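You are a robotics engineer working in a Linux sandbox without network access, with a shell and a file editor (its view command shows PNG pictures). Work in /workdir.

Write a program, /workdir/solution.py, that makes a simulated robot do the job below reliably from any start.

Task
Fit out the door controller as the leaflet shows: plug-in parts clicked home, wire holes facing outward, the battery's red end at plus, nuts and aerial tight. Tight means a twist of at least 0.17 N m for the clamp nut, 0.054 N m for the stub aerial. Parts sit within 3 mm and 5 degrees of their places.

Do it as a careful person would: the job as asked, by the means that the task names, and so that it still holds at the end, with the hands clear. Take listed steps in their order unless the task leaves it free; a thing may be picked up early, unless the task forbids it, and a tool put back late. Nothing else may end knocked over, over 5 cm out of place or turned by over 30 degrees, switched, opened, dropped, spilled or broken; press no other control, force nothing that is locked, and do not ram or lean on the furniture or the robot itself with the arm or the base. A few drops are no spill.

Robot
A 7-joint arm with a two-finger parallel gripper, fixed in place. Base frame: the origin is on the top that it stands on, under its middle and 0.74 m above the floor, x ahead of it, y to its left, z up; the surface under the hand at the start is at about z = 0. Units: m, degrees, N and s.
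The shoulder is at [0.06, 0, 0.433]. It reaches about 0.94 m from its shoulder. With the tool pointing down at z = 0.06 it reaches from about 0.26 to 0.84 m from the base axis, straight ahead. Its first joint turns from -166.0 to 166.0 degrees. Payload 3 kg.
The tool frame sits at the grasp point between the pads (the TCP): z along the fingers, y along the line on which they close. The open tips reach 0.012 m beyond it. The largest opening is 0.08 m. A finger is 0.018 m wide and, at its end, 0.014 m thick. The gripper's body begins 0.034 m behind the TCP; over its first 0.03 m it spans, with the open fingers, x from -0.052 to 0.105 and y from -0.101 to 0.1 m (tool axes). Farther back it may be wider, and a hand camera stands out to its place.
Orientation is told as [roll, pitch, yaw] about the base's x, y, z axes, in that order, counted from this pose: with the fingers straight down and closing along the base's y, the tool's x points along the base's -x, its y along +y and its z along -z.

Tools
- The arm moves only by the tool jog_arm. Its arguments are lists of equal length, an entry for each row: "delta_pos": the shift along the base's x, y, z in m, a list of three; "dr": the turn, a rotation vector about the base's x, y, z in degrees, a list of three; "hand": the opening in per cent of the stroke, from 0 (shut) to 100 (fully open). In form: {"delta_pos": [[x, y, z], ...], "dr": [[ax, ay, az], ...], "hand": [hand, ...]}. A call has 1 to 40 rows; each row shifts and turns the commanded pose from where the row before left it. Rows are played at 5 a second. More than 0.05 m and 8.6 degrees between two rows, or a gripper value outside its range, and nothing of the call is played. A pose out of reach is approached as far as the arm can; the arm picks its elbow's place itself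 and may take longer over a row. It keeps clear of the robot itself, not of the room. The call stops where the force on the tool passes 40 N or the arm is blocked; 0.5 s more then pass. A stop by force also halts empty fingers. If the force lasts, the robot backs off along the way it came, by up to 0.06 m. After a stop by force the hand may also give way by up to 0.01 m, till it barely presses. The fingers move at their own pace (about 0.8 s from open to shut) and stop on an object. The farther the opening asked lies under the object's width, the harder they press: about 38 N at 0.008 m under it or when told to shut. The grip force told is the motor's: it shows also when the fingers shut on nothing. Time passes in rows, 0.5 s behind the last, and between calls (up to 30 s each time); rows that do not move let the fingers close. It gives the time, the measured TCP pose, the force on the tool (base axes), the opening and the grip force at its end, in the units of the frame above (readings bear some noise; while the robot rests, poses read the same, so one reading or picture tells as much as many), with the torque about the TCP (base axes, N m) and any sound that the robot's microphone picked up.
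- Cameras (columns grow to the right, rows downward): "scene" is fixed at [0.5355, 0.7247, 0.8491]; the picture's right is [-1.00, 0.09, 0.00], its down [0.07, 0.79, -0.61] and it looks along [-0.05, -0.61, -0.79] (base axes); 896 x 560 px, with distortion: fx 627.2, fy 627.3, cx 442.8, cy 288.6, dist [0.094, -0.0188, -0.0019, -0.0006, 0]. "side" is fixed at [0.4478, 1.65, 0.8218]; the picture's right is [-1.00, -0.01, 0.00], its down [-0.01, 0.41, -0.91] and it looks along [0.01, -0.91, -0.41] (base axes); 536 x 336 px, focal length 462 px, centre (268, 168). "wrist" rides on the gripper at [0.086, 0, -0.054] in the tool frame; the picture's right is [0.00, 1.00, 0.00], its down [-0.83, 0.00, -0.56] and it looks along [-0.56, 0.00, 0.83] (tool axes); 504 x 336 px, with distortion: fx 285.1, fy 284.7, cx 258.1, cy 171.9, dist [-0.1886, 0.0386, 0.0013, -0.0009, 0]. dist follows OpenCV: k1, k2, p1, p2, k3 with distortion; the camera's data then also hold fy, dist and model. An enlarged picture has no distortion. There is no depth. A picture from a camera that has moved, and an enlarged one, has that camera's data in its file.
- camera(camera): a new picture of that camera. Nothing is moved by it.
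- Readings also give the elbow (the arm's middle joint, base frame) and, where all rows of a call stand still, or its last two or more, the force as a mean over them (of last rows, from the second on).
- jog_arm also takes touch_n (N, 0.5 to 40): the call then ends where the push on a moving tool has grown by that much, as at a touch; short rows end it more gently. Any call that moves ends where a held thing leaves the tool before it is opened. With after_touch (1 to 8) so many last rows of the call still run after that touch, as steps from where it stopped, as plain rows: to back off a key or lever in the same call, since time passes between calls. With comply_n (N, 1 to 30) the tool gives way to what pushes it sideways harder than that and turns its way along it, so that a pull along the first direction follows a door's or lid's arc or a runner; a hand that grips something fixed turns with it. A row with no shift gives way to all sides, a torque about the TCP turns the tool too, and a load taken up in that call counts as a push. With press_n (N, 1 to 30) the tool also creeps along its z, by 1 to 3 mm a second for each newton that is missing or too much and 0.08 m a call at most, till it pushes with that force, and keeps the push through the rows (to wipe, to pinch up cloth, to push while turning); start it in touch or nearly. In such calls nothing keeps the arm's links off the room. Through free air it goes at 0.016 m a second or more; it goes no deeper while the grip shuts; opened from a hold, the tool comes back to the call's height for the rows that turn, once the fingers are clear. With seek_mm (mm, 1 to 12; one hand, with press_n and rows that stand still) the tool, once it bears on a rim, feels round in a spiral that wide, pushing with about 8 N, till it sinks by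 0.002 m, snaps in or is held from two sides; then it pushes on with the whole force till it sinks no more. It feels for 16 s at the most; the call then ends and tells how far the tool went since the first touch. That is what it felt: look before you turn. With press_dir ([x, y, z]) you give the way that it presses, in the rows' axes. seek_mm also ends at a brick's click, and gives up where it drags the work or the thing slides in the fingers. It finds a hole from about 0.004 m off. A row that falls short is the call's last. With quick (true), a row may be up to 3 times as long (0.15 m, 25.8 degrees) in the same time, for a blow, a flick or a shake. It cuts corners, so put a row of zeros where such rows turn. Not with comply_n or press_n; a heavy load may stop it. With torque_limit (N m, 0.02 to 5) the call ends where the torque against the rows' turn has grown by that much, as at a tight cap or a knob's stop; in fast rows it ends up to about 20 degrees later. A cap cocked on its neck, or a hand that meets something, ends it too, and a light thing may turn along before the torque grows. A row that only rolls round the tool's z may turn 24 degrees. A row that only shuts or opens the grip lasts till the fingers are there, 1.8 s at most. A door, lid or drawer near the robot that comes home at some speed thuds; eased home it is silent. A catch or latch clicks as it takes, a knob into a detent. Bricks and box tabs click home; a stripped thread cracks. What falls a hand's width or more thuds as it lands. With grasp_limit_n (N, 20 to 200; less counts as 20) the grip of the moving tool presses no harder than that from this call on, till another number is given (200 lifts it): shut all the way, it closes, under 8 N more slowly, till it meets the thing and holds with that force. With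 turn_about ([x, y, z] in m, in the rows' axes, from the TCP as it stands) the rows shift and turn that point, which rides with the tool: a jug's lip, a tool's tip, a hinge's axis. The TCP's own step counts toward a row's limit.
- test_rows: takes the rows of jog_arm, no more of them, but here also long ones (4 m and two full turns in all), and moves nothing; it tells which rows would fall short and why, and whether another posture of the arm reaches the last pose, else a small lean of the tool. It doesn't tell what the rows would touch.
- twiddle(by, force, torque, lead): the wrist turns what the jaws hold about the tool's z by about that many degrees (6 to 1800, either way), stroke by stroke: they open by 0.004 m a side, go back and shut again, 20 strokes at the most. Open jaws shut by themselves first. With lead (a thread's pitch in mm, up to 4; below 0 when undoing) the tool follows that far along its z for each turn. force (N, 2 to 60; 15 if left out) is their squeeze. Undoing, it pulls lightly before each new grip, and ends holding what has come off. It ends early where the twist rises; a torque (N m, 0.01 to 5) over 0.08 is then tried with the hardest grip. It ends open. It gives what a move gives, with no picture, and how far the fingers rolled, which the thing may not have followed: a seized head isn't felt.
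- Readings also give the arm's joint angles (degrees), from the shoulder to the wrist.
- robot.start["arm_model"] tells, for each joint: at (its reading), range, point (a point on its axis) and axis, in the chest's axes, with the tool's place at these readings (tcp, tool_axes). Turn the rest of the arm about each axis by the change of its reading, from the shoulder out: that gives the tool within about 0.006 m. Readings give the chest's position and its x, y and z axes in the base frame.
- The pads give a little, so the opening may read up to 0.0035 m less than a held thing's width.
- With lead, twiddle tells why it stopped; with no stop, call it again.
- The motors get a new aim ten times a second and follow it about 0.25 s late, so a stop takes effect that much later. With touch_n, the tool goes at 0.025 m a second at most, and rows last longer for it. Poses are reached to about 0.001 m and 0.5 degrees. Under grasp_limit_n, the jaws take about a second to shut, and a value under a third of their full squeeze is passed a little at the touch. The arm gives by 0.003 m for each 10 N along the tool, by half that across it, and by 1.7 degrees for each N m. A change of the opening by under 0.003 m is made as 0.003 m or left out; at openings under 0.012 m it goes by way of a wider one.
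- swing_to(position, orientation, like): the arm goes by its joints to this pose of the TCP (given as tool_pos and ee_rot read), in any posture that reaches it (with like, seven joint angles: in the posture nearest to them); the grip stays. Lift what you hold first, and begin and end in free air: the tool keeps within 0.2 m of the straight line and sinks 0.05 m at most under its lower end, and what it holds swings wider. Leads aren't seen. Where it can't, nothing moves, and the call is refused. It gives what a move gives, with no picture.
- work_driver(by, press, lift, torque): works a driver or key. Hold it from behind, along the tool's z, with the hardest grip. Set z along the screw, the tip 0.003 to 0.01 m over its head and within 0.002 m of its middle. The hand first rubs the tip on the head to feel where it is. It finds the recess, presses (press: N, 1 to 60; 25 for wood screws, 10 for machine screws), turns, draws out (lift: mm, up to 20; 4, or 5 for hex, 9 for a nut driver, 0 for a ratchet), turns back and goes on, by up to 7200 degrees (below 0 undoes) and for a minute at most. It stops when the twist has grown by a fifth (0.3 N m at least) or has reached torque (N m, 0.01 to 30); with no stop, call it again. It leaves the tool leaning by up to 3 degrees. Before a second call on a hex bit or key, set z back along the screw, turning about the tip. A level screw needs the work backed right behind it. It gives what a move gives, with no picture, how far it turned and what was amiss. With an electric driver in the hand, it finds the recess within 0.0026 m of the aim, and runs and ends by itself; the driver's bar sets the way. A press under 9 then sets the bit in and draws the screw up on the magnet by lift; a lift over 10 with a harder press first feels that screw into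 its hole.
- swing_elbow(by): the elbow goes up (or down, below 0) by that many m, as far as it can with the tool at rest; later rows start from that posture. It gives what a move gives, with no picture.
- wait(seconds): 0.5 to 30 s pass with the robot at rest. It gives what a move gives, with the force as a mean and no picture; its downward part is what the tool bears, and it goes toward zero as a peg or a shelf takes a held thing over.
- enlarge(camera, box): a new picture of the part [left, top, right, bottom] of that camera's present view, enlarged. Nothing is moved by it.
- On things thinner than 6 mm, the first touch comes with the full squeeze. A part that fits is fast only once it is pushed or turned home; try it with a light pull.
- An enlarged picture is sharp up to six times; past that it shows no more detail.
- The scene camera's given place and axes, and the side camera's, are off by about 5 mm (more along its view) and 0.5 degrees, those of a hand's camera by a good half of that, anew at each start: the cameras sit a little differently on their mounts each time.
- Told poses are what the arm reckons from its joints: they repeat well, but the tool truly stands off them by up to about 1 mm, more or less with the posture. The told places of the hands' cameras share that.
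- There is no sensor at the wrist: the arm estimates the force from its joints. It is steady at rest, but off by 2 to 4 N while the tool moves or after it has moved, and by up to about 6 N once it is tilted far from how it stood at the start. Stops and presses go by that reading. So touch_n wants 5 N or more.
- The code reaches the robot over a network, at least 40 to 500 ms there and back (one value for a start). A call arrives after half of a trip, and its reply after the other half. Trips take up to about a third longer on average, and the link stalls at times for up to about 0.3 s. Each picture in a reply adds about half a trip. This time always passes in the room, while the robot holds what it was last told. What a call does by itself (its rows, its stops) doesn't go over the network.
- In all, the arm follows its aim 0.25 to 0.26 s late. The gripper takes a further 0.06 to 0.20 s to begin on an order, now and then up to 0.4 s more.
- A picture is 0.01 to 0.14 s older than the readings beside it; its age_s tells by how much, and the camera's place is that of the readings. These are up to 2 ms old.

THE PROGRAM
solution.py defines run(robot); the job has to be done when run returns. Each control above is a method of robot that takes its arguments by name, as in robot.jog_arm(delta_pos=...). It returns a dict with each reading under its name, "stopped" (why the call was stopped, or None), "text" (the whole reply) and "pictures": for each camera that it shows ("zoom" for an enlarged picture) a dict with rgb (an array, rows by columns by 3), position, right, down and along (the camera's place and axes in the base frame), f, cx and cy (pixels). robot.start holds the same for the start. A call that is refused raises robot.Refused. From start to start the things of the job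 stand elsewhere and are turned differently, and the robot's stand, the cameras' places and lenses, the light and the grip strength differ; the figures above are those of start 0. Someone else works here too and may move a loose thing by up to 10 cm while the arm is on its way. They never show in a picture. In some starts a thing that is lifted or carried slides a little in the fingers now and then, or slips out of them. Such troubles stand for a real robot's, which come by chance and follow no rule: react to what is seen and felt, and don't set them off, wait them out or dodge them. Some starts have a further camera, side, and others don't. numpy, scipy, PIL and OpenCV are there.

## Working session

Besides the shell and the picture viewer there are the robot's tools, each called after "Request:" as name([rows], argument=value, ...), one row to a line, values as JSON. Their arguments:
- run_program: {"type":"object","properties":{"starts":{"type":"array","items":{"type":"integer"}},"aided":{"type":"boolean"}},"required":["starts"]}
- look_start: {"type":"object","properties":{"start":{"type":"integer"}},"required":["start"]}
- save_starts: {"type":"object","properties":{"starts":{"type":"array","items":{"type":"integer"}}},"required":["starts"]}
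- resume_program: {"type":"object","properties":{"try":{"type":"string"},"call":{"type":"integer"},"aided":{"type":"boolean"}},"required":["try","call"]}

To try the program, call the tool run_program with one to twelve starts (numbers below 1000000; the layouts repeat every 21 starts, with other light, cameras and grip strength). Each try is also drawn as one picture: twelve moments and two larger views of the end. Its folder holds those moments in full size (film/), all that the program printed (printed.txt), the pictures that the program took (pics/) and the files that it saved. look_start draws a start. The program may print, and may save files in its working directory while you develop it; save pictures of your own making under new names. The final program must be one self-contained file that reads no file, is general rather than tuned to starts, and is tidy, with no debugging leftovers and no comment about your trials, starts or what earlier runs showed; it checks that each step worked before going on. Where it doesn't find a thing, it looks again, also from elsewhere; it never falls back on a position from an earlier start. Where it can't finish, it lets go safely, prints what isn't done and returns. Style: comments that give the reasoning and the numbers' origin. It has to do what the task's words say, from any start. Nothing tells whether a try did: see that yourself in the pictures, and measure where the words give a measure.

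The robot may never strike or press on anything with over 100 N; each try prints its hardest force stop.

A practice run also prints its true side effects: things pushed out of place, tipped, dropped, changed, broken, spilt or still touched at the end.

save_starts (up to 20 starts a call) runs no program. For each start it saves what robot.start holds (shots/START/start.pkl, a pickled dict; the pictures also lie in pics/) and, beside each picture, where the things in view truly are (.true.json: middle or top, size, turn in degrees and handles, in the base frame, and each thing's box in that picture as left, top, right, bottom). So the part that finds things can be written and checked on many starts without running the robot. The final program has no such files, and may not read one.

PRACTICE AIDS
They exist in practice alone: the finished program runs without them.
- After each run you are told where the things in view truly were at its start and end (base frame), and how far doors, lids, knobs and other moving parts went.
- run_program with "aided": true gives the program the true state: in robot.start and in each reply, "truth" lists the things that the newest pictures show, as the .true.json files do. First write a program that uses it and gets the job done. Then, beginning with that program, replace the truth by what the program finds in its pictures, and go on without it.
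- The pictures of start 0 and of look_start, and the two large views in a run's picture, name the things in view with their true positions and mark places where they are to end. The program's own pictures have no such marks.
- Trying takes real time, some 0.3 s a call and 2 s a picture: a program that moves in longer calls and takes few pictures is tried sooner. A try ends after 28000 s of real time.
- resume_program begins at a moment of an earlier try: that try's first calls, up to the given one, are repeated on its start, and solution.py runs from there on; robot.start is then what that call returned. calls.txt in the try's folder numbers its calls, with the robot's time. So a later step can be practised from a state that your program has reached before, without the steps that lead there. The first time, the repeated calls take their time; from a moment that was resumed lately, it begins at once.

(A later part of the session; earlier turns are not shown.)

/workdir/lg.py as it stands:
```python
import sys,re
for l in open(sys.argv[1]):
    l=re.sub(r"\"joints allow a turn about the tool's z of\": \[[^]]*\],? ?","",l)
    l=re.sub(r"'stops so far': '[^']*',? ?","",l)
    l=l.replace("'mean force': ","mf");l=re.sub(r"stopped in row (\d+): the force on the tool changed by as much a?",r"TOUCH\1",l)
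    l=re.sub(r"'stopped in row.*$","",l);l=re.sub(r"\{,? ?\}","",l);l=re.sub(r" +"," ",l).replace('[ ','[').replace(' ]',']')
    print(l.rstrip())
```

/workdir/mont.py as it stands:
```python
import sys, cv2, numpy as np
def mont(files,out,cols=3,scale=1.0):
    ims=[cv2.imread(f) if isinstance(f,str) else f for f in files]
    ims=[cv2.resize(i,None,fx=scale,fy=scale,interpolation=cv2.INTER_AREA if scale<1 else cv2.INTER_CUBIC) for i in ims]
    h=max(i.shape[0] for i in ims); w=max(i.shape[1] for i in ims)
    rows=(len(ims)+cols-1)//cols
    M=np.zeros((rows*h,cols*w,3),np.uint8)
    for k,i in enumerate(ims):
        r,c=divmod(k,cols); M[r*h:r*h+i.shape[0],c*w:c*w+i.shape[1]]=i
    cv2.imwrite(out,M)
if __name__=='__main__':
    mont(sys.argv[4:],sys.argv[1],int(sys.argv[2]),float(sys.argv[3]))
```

```bash
cd /workdir && cat runs/014_*/texts.txt runs/011_*/texts.txt | grep -o "heard: [a-z ,]*" | sort | uniq -c; grep -h twiddle runs/011_start12/texts.txt | sed 's/joint angles.*chest axes: [^|]*|//' | cut -c1-420; grep -n "clamp nut" runs/014_start8/truth.txt | awk '{print $1,$4,$5,$6,$7,$8,$9,$10,$11,$12}' | sed -n 1,60p
```

```text
     22 heard: snap
     67 heard: snap 
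      5 heard: thud
      3 heard: thud 
1944 twiddle {'by': 1800, 'force': 20, 'torque': 0.25, 'lead': 1.0} [0.]  time_s: 3259.1 | tool_pos: [0.4099, 0.0778, 0.0926] | ee_rot: [0.4, 0.0, -140.5] | ft_force: [-0.2, -0.9, -0.1] | mean force: [-0.28, -0.58, 0.2] | ft_torque: [0.08, -0.21, 0.0] | opening: 0.0357 | finger_force: 0.1 |  stops so far: 1, the hardest at 50 N | fingers rolled: 1190.0 | strokes: 7
1945 twiddle {'by': 1800, 'force': 20, 'torque': 0.25, 'lead': 1.0} [0.]  time_s: 3319.8 | tool_pos: [0.41, 0.0776, 0.09] | ee_rot: [-0.1, -0.3, -141.2] | ft_force: [0.8, -1.2, 1.2] | mean force: [0.79, -1.26, 1.41] | ft_torque: [0.12, 0.02, -0.05] | opening: 0.0354 | finger_force: 0.1 |  stops so far: 1, the hardest at 50 N | fingers rolled: 900.0 | strokes: 6
1946 twiddle {'by': 1800, 'force': 20, 'torque': 0.25, 'lead': 1.0} [0.]  time_s: 3345.1 | tool_pos: [0.4103, 0.0781, 0.0896] | ee_rot: [-0.5, -0.5, -95.9] | ft_force: [-0.7, -0.9, 0.9] | mean force: [-0.58, -0.81, 0.82] | ft_torque: [0.05, -0.03, -0.04] | opening: 0.0357 | finger_force: 0.1 |  stops so far: 1, the hardest at 50 N | fingers rolled: 141.0 | strokes: 3 | stopped: the twist at the wrist rose to the torq
1989 twiddle {'by': 1800, 'force': 20, 'torque': 0.25, 'lead': 1.0} [0.]  time_s: 3482.8 | tool_pos: [0.3603, 0.0282, 0.0936] | ee_rot: [-1.3, 1.6, 108.8] | ft_force: [0.5, -0.3, -0.4] | mean force: [0.49, -0.35, -0.46] | ft_torque: [0.06, -0.02, 0.09] | opening: 0.035 | finger_force: 0.1 |  stops so far: 1, the hardest at 50 N | fingers rolled: 1150.0 | strokes: 7
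1990 twiddle {'by': 1800, 'force': 20, 'torque': 0.25, 'lead': 1.0} [0.]  time_s: 3543.3 | tool_pos: [0.36, 0.0288, 0.0939] | ee_rot: [-0.3, 1.7, 107.9] | ft_force: [-1.3, -0.9, 1.3] | mean force: [-1.14, -0.84, 0.79] | ft_torque: [0.24, -0.34, -0.09] | opening: 0.035 | finger_force: 0.1 |  stops so far: 1, the hardest at 50 N | fingers rolled: 900.0 | strokes: 6
1991 twiddle {'by': 1800, 'force': 20, 'torque': 0.25, 'lead': 1.0} [0.]  time_s: 3569.2 | tool_pos: [0.3598, 0.0286, 0.095] | ee_rot: [1.5, 0.8, -174.7] | ft_force: [-1.2, -0.9, 0.1] | mean force: [-1.31, -0.74, 0.22] | ft_torque: [0.16, -0.14, -0.02] | opening: 0.035 | finger_force: 0.1 |  stops so far: 1, the hardest at 50 N | fingers rolled: 109.0 | strokes: 3 | stopped: the twist at the wrist rose to the torque 
2012 twiddle {'by': 1800, 'force': 20, 'torque': 0.08, 'lead': 1.0} [0.]  time_s: 3682.8 | tool_pos: [0.4743, 0.0681, 0.0801] | ee_rot: [0.8, 1.3, 24.8] | ft_force: [-0.5, -2.2, 1.1] | mean force: [-0.44, -2.09, 1.18] | ft_torque: [0.21, -0.19, 0.03] | opening: 0.0187 | finger_force: 0.1 |  stops so far: 1, the hardest at 50 N | fingers rolled: 1061.0 | strokes: 8 | stopped: the twist at the wrist rose to the torque 
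167:673 [0.11, -0.24, 0.016] 180.0 0 [0.008, 0.024]  
168:673 [-0.012, -0.191, 0.011] -71.0 84 [-0.005, 0.027]  
169:676 [0.11, -0.24, 0.016] 180.0 0 [0.008, 0.024]  
170:676 [-0.012, -0.191, 0.011] -71.0 84 [-0.005, 0.027]  
171:691 [0.11, -0.24, 0.016] 180.0 0 [0.008, 0.024]  
172:691 [-0.118, -0.369, 0.011] -15.0 84 [-0.005, 0.027]  
173:693 [0.11, -0.24, 0.016] 180.0 0 [0.008, 0.024]  
174:693 [-0.118, -0.369, 0.011] -15.0 84 [-0.005, 0.027]  
175:697 [0.11, -0.24, 0.016] 180.0 0 [0.008, 0.024]  
176:697 [-0.118, -0.369, 0.011] -15.0 84 [-0.005, 0.027]  
177:700 [0.11, -0.24, 0.016] 180.0 0 [0.008, 0.024]  
178:700 [-0.118, -0.369, 0.011] -15.0 84 [-0.005, 0.027]  
179:702 [0.11, -0.24, 0.016] 180.0 0 [0.008, 0.024]  
180:702 [-0.118, -0.368, 0.011] -16.0 84 [-0.005, 0.027]  
181:711 [0.11, -0.24, 0.016] 180.0 0 [0.008, 0.024]  
182:711 [0.47, -0.055, 0.06] 67.0 0 [0.052, 0.068]  
183:721 [0.11, -0.24, 0.016] 180.0 0 [0.008, 0.024]  
184:721 [0.47, -0.056, 0.008] 67.0 0 [0.0, 0.016]  
185:723 [0.11, -0.24, 0.016] 180.0 0 [0.008, 0.024]  
186:723 [0.47, -0.056, 0.008] 67.0 0 [0.0, 0.016]  
187:727 [0.11, -0.24, 0.016] 180.0 0 [0.008, 0.024]  
188:727 [0.47, -0.056, 0.008] 67.0 0 [0.0, 0.016]  
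189:730 [0.11, -0.24, 0.016] 180.0 0 [0.008, 0.024]  
190:730 [0.47, -0.056, 0.008] 67.0 0 [0.0, 0.016]  
191:732 [0.11, -0.24, 0.016] 180.0 0 [0.008, 0.024]  
192:732 [0.47, -0.056, 0.008] 67.0 0 [0.0, 0.016]  
193:739 [0.11, -0.24, 0.016] 180.0 0 [0.008, 0.024]  
194:739 [0.344, -0.235, 0.116] -147.0 1 [0.108, 0.124]  
195:742 [0.11, -0.24, 0.016] 180.0 0 [0.008, 0.024]  
196:742 [0.344, -0.234, 0.1] -147.0 1 [0.092, 0.108]  
197:743 [0.11, -0.24, 0.016] 180.0 0 [0.008, 0.024]  
198:743 [0.344, -0.234, 0.1] -147.0 1 [0.092, 0.108]  
199:744 [0.11, -0.24, 0.016] 180.0 0 [0.008, 0.024]  
200:744 [0.344, -0.234, 0.1] -147.0 1 [0.092, 0.108]  
201:758 [0.11, -0.24, 0.016] 180.0 0 [0.008, 0.024]  
202:758 [0.345, -0.235, 0.081] -30.0 0 [0.073, 0.089]  
203:760 [0.11, -0.24, 0.016] 180.0 0 [0.008, 0.024]  
204:760 [0.345, -0.235, 0.081] -30.0 0 [0.073, 0.089]  
205:764 [0.11, -0.24, 0.016] 180.0 0 [0.008, 0.024]  
206:764 [0.345, -0.235, 0.081] -30.0 0 [0.073, 0.089]  
207:767 [0.11, -0.24, 0.016] 180.0 0 [0.008, 0.024]  
208:767 [0.345, -0.235, 0.081] -30.0 0 [0.073, 0.089]  
209:769 [0.11, -0.24, 0.016] 180.0 0 [0.008, 0.024]  
210:769 [0.345, -0.235, 0.081] -30.0 0 [0.073, 0.089]  
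211:778 [0.276, -0.236, 0.116] 74.0 0 [0.108, 0.124]  
212:778 [0.345, -0.235, 0.081] -30.0 0 [0.073, 0.089]  
213:781 [0.275, -0.236, 0.101] 74.0 0 [0.092, 0.109]  
214:781 [0.345, -0.235, 0.081] -30.0 0 [0.073, 0.089]  
215:782 [0.275, -0.236, 0.101] 74.0 0 [0.093, 0.109]  
216:782 [0.345, -0.235, 0.081] -30.0 0 [0.073, 0.089]  
217:783 [0.275, -0.236, 0.101] 74.0 0 [0.093, 0.109]  
218:783 [0.345, -0.235, 0.081] -30.0 0 [0.073, 0.089]  
219:787 [0.277, -0.235, 0.095] 74.0 1 [0.087, 0.103]  
220:787 [0.345, -0.235, 0.081] -30.0 0 [0.073, 0.089]  
221:791 [0.275, -0.235, 0.094] 74.0 2 [0.086, 0.102]  
222:791 [0.345, -0.235, 0.081] -30.0 0 [0.073, 0.089]  
223:795 [0.278, -0.235, 0.095] 73.0 2 [0.087, 0.104]  
224:795 [0.345, -0.235, 0.081] -30.0 0 [0.073, 0.089]  
225:799 [0.276, -0.234, 0.094] 73.0 2 [0.086, 0.103]  
226:799 [0.345, -0.235, 0.081] -30.0 0 [0.073, 0.089]  
```

View /workdir/runs/011_start12/film.png

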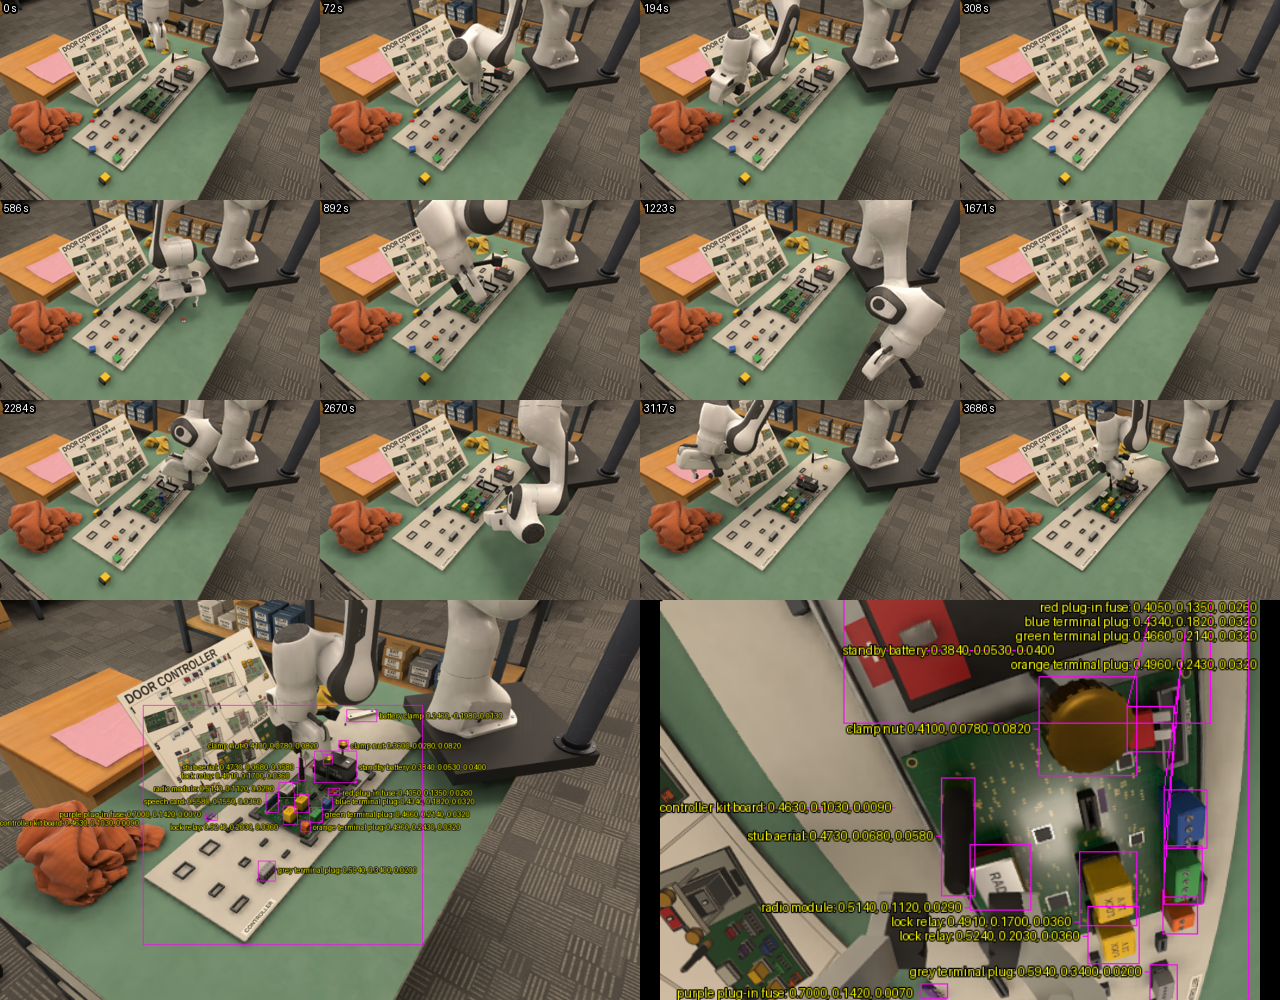

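```bash
cd /workdir && for s in 2 17; do echo == $s; python3 lg.py runs/014_start$s/out.txt | awk '/FITTED radio/{f=1} f{print} /FAILED speech|FITTED speech/{if(f)exit}' | grep -v -E "low_route|touch_n': (32|30)" | cut -c1-170 | head -64; done
```

```text
== 2
652 908 FITTED radio module cpu 182 real 2341
652 908 PLAN speech card up [0. 0. 1.] width 5.5 14 at [0. 0. 23.5] lean 0 (0, 'SEAT') 2.2
656 915 look_again d136 [-1.7 0.1 -0.1 -0.4 -0.1 3.]
656 915 shares [0.53 -0.17]
658 918 jog {'touch_n': 7} [0. 0. -44.4] z 31.7 F [1.5, -1.6, 1.8] o 13.9
659 918 look_again d137 [-0.9 -0.3 0.1 -0.7 -0. 0.3]
659 918 shares [0.43 -0.16]
661 920 fit d138 [0.1 0.1 0.1 -0.3 0.1 -0.5]
661 920 fit d139 [0.2 -0. 0.1 0.1 0.2 -0.3]
669 931 fit d140 [0.4 -0.1 0.7 0.3 1.3 0.3]
669 931 fit d141 [-0.8 -0.1 1.2 0.3 -3.3 0.1]
669 931 fit d142 [1.2 -0.1 1.2 0.1 3.5 0.2]
669 931 fit d143 [-1.4 -0.1 1.9 0.2 -2. 0.2]
669 931 fit d144 [0.3 -0.1 1.4 0.4 -0.1 0.2]
669 931 fit d145 [-0.2 -0. 2.4 0.2 1.9 -0.]
669 931 fit d146 [0.9 0.1 0.5 0.4 1.1 -0.2]
669 931 fit d147 [2.3 -0.1 0.5 0.5 3.7 0.2]
669 931 fit d148 [-0.1 0. 1.4 0.3 0.8 -0.1]
669 931 CHECK True [0.48 0.5 0.46 0.47 0.5 0.47 0.46 0.49 0.46 0.51]
671 934 jog {'touch_n': 8} [0. 0. -17.6] z 58.5 F [0.6, -0.7, 1.7] o 4.6
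672 934 fit d149 [1.1 -0.2 0.9 0.2 0.6 0.2]
672 934 fit d150 [-0.2 -0.2 0.6 0.3 -3.3 0.1]
672 934 fit d151 [0.8 -0.2 1. 0. 1.2 0.2]
672 934 fit d152 [-0.2 -0.2 2.2 0.2 -1.2 0.1]
672 934 fit d153 [1.1 -0.2 1.4 0.4 0.2 0.1]
672 934 fit d154 [-0.4 -0.2 2.8 0. 0.7 0.]
672 934 fit d155 [2.7 -0.1 0.3 0.3 2.2 0.1]
672 934 fit d156 [2.3 -0.2 1. 0.4 2.4 0.2]
672 934 fit d157 [1.2 -0.1 2. 0.2 1.7 -0.1]
672 934 CHECK True [0.49 0.51 0.49 0.5 0.52 0.48 0.51 0.49 0.47 0.49]
674 934 line_up d158 [-0.8 -0. -0.5 0.4 0.1 -0.2]
674 934 LINEUP shift [-0.8 0. -0.5]
675 936 jog {'touch_n': 10} [-0.8 -0.1 0.] z 58.8 F [0.8, -1.5, 1.2] o 4.6
676 939 jog {'touch_n': 14} [0. 0. -21.4] z 50.6 F [1.4, -1.5, 0.8] o 4.6 TOUCH11
676 939 PUSH 14 left 8.1 clicked False
677 942 jog {'touch_n': 24} [0. 0. -16.3] z 47.0 F [3.0, -2.8, 2.0] o 4.6 TOUCH11
677 942 PUSH 24 left 4.5 clicked False
679 943 fit d159 [2.4 -0.2 1.8 -0.1 4.1 0.1]
679 943 fit d160 [1.6 -0.2 0.4 0. 0.3 -0.1]
679 943 fit d161 [1.8 -0.1 1.4 -0.2 2.2 -0.1]
679 943 fit d162 [1. -0.1 2.1 -0.1 0.9 -0.2]
679 943 fit d163 [0.7 -0.2 2.4 0. 0.7 -0.1]
679 943 fit d164 [2. -0.1 2.2 -0.1 5.1 -0.2]
679 943 fit d165 [1.5 -0.1 1.2 0.1 1.5 -0.4]
679 943 fit d166 [2.5 -0.1 0.8 0.3 3.6 -0.4]
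679 943 fit d167 [-0. -0. 1.7 -0.2 0.4 -0.4]
679 943 CHECK True [0.47 0.46 0.46 0.46 0.46 0.46 0.46 0.45 0.43 0.45]
680 944 jog {'touch_n': 10} [1.5 0. 0.] z 53.1 F [1.3, -1.7, -0.2] o 4.6
681 946 jog {'touch_n': 14} [0. 0. -15.9] z 46.7 F [0.6, -1.8, 0.9] o 4.6 TOUCH8
681 946 PUSH 14 left 4.2 clicked False
682 948 jog {'touch_n': 24} [0. 0. -12.4] z 46.6 F [0.2, -1.7, 1.4] o 4.6 TOUCH7
682 948 PUSH 24 left 4.1 clicked False
684 950 fit d168 [2.6 -0.2 1.8 -0.1 4.1 0.3]
684 950 fit d169 [2.3 -0.2 0.3 0. 2.2 0.1]
684 950 fit d170 [1.7 -0.1 1.4 -0.2 1.9 -0.1]
684 950 fit d171 [1.3 -0.1 2.3 -0.2 1. -0.1]
684 950 fit d172 [1.3 -0.3 2.6 0. 2.2 0.3]
684 950 fit d173 [1.5 -0.1 2.5 -0.2 4. -0.]
684 950 fit d174 [1.5 -0.1 1.1 -0.2 1.2 -0.4]
684 950 fit d175 [2.6 -0.2 0.9 0.1 3.7 -0.1]
684 950 fit d176 [1.1 -0.1 2. -0.3 0.7 -0.4]
684 950 CHECK True [0.47 0.45 0.46 0.47 0.46 0.45 0.44 0.44 0.42 0.44]
685 951 jog {'touch_n': 10} [-3. -0. 0.] z 53.0 F [2.4, -2.2, -0.6] o 4.6
686 953 jog {'touch_n': 14} [0. 0. -15.9] z 46.9 F [1.5, -2.2, 0.3] o 4.6 TOUCH8
== 17
933 1443 FITTED radio module cpu 279 real 3748
933 1443 PLAN speech card up [-0. 0. 1.] width 5.5 14 at [0. 0. 23.5] lean 0 (0, 'SEAT') 2.1
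937 1450 look_again d298 [-0.9 0.7 0. -0.4 -0.1 2.6]
937 1450 shares [0.47 -0.23]
939 1453 jog {'touch_n': 7} [0. 0. -44.4] z 31.9 F [-1.7, 0.0, -1.7] o 13.1
940 1453 look_again d299 [-2.1 -0.1 0. -0.3 -0.1 0.3]
940 1453 shares [0.42 -0.21]
942 1455 fit d300 [-0.1 0. -0.1 -0.2 -0.1 -0.7]
942 1455 fit d301 [-0.1 -0.2 -0.5 -0.1 0.6 -0.5]
949 1465 fit d302 [-0.6 -0.2 1.3 -0.2 -0.8 0.3]
949 1465 fit d303 [-0.7 -0.1 1.1 0.1 -2.8 0.2]
949 1465 fit d304 [1.1 -0.2 1.7 -0.5 2.9 0.2]
949 1465 fit d305 [0.3 -0.2 1.1 -0.5 0.4 0.1]
949 1465 fit d306 [2.5 -0.3 0.6 -0.3 5.2 0.2]
949 1465 fit d307 [0.6 -0.1 1.3 -0.6 2.1 -0.3]
949 1465 fit d308 [1.2 -0.1 1.1 -0.6 3.1 -0.4]
949 1465 fit d309 [1.6 -0.2 0.5 -0.4 2.5 -0.]
949 1465 fit d310 [-0.1 0. 1.3 -0.7 0.5 -0.7]
949 1465 CHECK True [0.43 0.46 0.39 0.43 0.4 0.42 0.43 0.41 0.4 0.46]
951 1468 jog {'touch_n': 8} [0. 0. -17.1] z 59.3 F [0.1, -0.3, -0.1] o 4.7
952 1468 fit d311 [0.8 -0.2 2.1 -0.4 0.4 -0.1]
952 1468 fit d312 [0.4 -0.2 0.6 -0.1 -3.6 -0.1]
952 1468 fit d313 [1. -0.2 1.9 -0.6 1.1 -0.1]
952 1468 fit d314 [2.1 -0.2 1. -0.3 2.1 -0.2]
952 1468 fit d315 [1.6 -0.2 2.1 -0. 1.6 -0.1]
952 1468 fit d316 [2.3 -0.2 1.6 -0.5 3.7 -0.2]
952 1468 fit d317 [3.5 -0.2 1.7 -0.3 3.6 -0.3]
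952 1468 fit d318 [2.2 -0.2 1.4 -0.1 1.2 -0.2]
952 1468 fit d319 [3.1 -0.1 1.9 -0.5 5.2 -0.7]
952 1468 CHECK True [0.43 0.46 0.42 0.43 0.45 0.43 0.46 0.45 0.42 0.49]
954 1468 line_up d320 [-0.6 -0.6 -0.2 0.3 0. -0.3]
954 1468 LINEUP shift [-0.6 -0.5 -0.2]
955 1471 jog {'touch_n': 10} [-0.6 -0.6 0.] z 59.5 F [-0.1, -0.6, -0.4] o 4.7
956 1474 jog {'touch_n': 14} [0. 0. -21.1] z 50.1 F [-0.4, -1.1, -0.5] o 4.7 TOUCH11
956 1474 PUSH 14 left 6.7 clicked False
957 1476 jog {'touch_n': 24} [0. 0. -14.9] z 47.9 F [-0.2, -0.7, 0.6] o 4.7 TOUCH10
957 1476 PUSH 24 left 4.5 clicked False
959 1477 fit d321 [0.3 -0.2 1.5 -0.3 -1.2 -0.1]
959 1477 fit d322 [0.9 -0.2 1.4 -0.2 -0.1 -0.1]
959 1477 fit d323 [1.3 -0.2 2.5 -0.4 2.5 -0.]
959 1477 fit d324 [2.6 -0.2 1.2 -0.3 2.2 -0.1]
959 1477 fit d325 [3.2 -0.2 0.8 -0.1 4.2 -0.1]
959 1477 fit d326 [2.5 -0.2 2.4 -0.4 2.1 -0.1]
959 1477 fit d327 [0.8 -0.2 1.7 -0.2 0.1 -0.3]
959 1477 fit d328 [1.9 -0.3 1.2 0.1 2.4 -0.]
959 1477 fit d329 [2.6 -0.1 1.6 -0.4 4.5 -0.5]
959 1477 CHECK True [0.42 0.44 0.43 0.44 0.43 0.42 0.45 0.43 0.42 0.44]
960 1479 jog {'touch_n': 10} [1.5 0. 0.] z 53.4 F [-0.4, -0.5, -1.3] o 4.7
961 1482 jog {'touch_n': 14} [0. 0. -15.9] z 47.9 F [-0.7, 0.2, 0.4] o 4.7 TOUCH8
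961 1482 PUSH 14 left 4.5 clicked False
962 1484 jog {'touch_n': 24} [0. 0. -12.7] z 47.8 F [-1.6, 0.6, 0.4] o 4.7 TOUCH7
962 1484 PUSH 24 left 4.4 clicked False
964 1485 fit d330 [0.7 -0.1 1.8 0.1 -0.8 -0.]
964 1485 fit d331 [1.2 -0.2 1.7 0.3 0.7 0.1]
964 1485 fit d332 [1.6 -0.1 2.6 0. 2.1 0.2]
964 1485 fit d333 [2.3 -0.1 2. 0.3 3.6 0.2]
964 1485 fit d334 [3.4 -0.1 1. 0.7 4.5 0.3]
964 1485 fit d335 [1.7 -0.1 2.1 0.1 2.2 0.1]
964 1485 fit d336 [1.5 -0. 1.8 0.3 1. -0.]
964 1485 fit d337 [2.2 -0. 2. 0.6 2.7 0.1]
964 1485 fit d338 [0. 0. 2.4 0. -1.2 -0.3]
964 1485 CHECK True [0.44 0.47 0.47 0.47 0.47 0.46 0.46 0.44 0.42 0.46]
965 1486 jog {'touch_n': 10} [-3. -0. 0.] z 53.9 F [-1.3, 0.9, -0.4] o 4.7
966 1489 jog {'touch_n': 14} [0. 0. -15.9] z 48.0 F [-0.6, 0.3, 0.5] o 4.7 TOUCH8Traceback (most recent call last):
  File "/workdir/lg.py", line 7, in <module>
    print(l.rstrip())
    ~~~~~^^^^^^^^^^^^
BrokenPipeError: [Errno 32] Broken pipe
Traceback (most recent call last):
  File "/workdir/lg.py", line 7, in <module>
    print(l.rstrip())
    ~~~~~^^^^^^^^^^^^
BrokenPipeError: [Errno 32] Broken pipe
```

```bash
cd /workdir && sed -i 's/^import sys,re/import sys,re,signal;signal.signal(signal.SIGPIPE,signal.SIG_DFL)/' lg.py; for s in 1 5 8 15 16 18 2 17; do echo == $s; python3 lg.py runs/014_start$s/out.txt | awk '/FITTED radio|FAILED radio/{f=1} f{print} /FAILED speech|FITTED speech/{if(f)exit}' | grep -E "PUSH|PLAN sp|TROUBLE in (seat|take)|ENTERED" | awk '{ if ($3=="PUSH") printf "%s:%s%s ", $4,$6,($8=="True"?"*":""); else print "\n" $0}' | cut -c1-700 | head -8; done
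```

```text
== 1

856 1267 PLAN speech card up [0. -0.05 1.] width 5.5 14 at [0. 0. 25.9] lean -3 (0, 'SEAT') 2.3
14:7.8 24:0.8* 
878 1298 ENTERED at [0. 0. 0.] off [-1.2 1.1 0.8]
== 5

969 1503 PLAN speech card up [0.01 -0.04 1.] width 5.5 14 at [0. 0. 23.5] lean -3 (0, 'SEAT') 2.1

973 1511 TROUBLE in take the part is not where it was

989 1534 PLAN speech card up [-0. 0. 1.] width 5.5 14 at [0. 0. 23.5] lean 0 (0, 'SEAT') 1.3
14:8.2 24:7.7 14:7.0 24:3.8 34:-0.1* 
1020 1582 ENTERED at [0. -1.5 0.] off [0.4 -2.8 -0.1]
== 8

572 822 PLAN speech card up [0.02 -0.07 1.] width 5.5 14 at [0. 0. 25.9] lean -4 (0, 'SEAT') 2.3

576 830 TROUBLE in take the part is not where it was

587 841 PLAN speech card up [-0.01 0.01 1.] width 5.5 14 at [0. 0. 23.5] lean -1 (0, 'SEAT') 1.6
14:6.7 24:-0.7* 
609 876 ENTERED at [0. 0. 0.] off [-1.2 -0.3 -0.7]
== 15

902 1599 PLAN speech card up [0.02 -0.09 1.] width 5.5 14 at [-0.3 0. 33.2] lean -8 (-5, 'SEAT') 2.2
14:7.0 24:0.0* 
924 1634 ENTERED at [0. 0. 0.] off [-1. -0.9 0.1]
== 16

858 1368 PLAN speech card up [0. -0.13 0.99] width 5.5 14 at [0. 0. 33.2] lean -7 (0, 'SEAT') 2.2
14:-0.8* 
881 1402 ENTERED at [0. 0. 0.] off [0. 0.6 -0.8]
== 18

931 1308 PLAN speech card up [-0.06 -0.13 0.99] width 5.5 14 at [0. 0. 33.2] lean 9 (0, 'SEAT') 2.0
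14:-1.2* 
953 1338 ENTERED at [0. 0. 0.] off [0.1 0.6 -1.2]
== 2

652 908 PLAN speech card up [0. 0. 1.] width 5.5 14 at [0. 0. 23.5] lean 0 (0, 'SEAT') 2.2
14:8.1 24:4.5 14:4.2 24:4.1 14:4.4 24:4.3 14:4.3 24:4.2 14:4.6 24:4.1 14:4.0 24:3.9 34:3.5 45:3.4 14:4.6 24:4.5 14:3.8 24:4.0 34:3.8 45:3.7 14:3.5 24:3.4 34:3.4 45:3.4 14:4.3 24:4.0 34:4.0 45:4.0 14:4.0 24:4.0 34:3.9 45:4.0 14:4.1 24:4.0 34:4.1 45:3.9 14:3.7 24:3.6 34:3.4 45:3.4 14:4.5 24:4.3 34:4.2 45:5.8 
760 1072 TROUBLE in seat the part does not go in

777 1098 PLAN speech card up [-0.07 0.98 0.19] width 48.0 64 at [-0.3 9.7 12.9] lean 0 SNATCH 2.5

803 1143 PLAN speech card up [-0.01 1. -0.03] width 44.0 60 at [-0.2 12. 15.7] lean 0 SNATCH 2.9
== 17

933 1443 PLAN speech card up [-0. 0. 1.] width 5.5 14 at [0. 0. 23.5] lean 0 (0, 'SEAT') 2.1
14:6.7 24:4.5 14:4.5 24:4.4 14:4.6 24:4.5 14:4.4 24:4.3 14:4.3 24:4.2 14:4.2 24:4.1 14:5.0 24:4.5 14:4.2 24:4.1 34:3.9 45:3.7 14:3.9 24:3.9 34:3.7 45:3.6 14:3.9 24:3.8 34:3.9 45:3.9 14:4.0 24:4.0 34:3.9 45:3.9 14:3.8 24:3.7 34:3.7 45:3.6 14:3.6 24:3.5 34:3.3 45:3.2 14:4.6 24:4.4 34:5.1 45:4.1 
1038 1613 TROUBLE in seat the part does not go in

1053 1633 PLAN speech card up [0.01 1. -0.05] width 44.0 60 at [0.1 10.5 6.] lean 0 SNATCH 2.3

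1078 1677 PLAN speech card up [-0. 1. -0.] width 32.0 48 at [-0. 10. 16.] lean 0 SNATCH 2.3
```

```bash
cd /workdir && python3 - <<'E'
from mont import mont
import glob
mont([glob.glob('runs/014_start2/d%d_*.jpg'%i)[0] for i in (136,137,139,157,158,167)],'v/m1.png',3)
E
grep -n "speech" runs/014_start2/truth.txt | sed -n 1,16p
```

```text
140:656 speech card [0.54, -0.379, 0.024] 180.0 4 [0.008, 0.04]
141:659 speech card [0.54, -0.379, 0.024] 180.0 4 [0.008, 0.04]
142:661 speech card [0.54, -0.38, 0.024] -179.0 1 [0.008, 0.04]
143:669 speech card [0.452, -0.335, 0.069] 0.0 0 [0.053, 0.085]
144:672 speech card [0.453, -0.334, 0.05] 0.0 0 [0.034, 0.067]
145:673 speech card [0.453, -0.334, 0.051] 0.0 0 [0.034, 0.067]
146:674 speech card [0.453, -0.334, 0.051] 0.0 0 [0.034, 0.067]
147:679 speech card [0.45, -0.335, 0.045] 0.0 12 [0.025, 0.065]
148:684 speech card [0.452, -0.334, 0.046] 0.0 12 [0.026, 0.066]
149:689 speech card [0.449, -0.335, 0.046] 0.0 13 [0.025, 0.067]
150:694 speech card [0.451, -0.336, 0.046] 0.0 13 [0.026, 0.067]
151:699 speech card [0.45, -0.334, 0.045] 0.0 13 [0.025, 0.066]
152:706 speech card [0.453, -0.335, 0.046] 1.0 12 [0.026, 0.067]
153:711 speech card [0.447, -0.334, 0.046] 1.0 13 [0.026, 0.067]
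154:718 speech card [0.451, -0.335, 0.046] 1.0 13 [0.026, 0.067]
155:725 speech card [0.452, -0.335, 0.047] 1.0 12 [0.026, 0.067]
```

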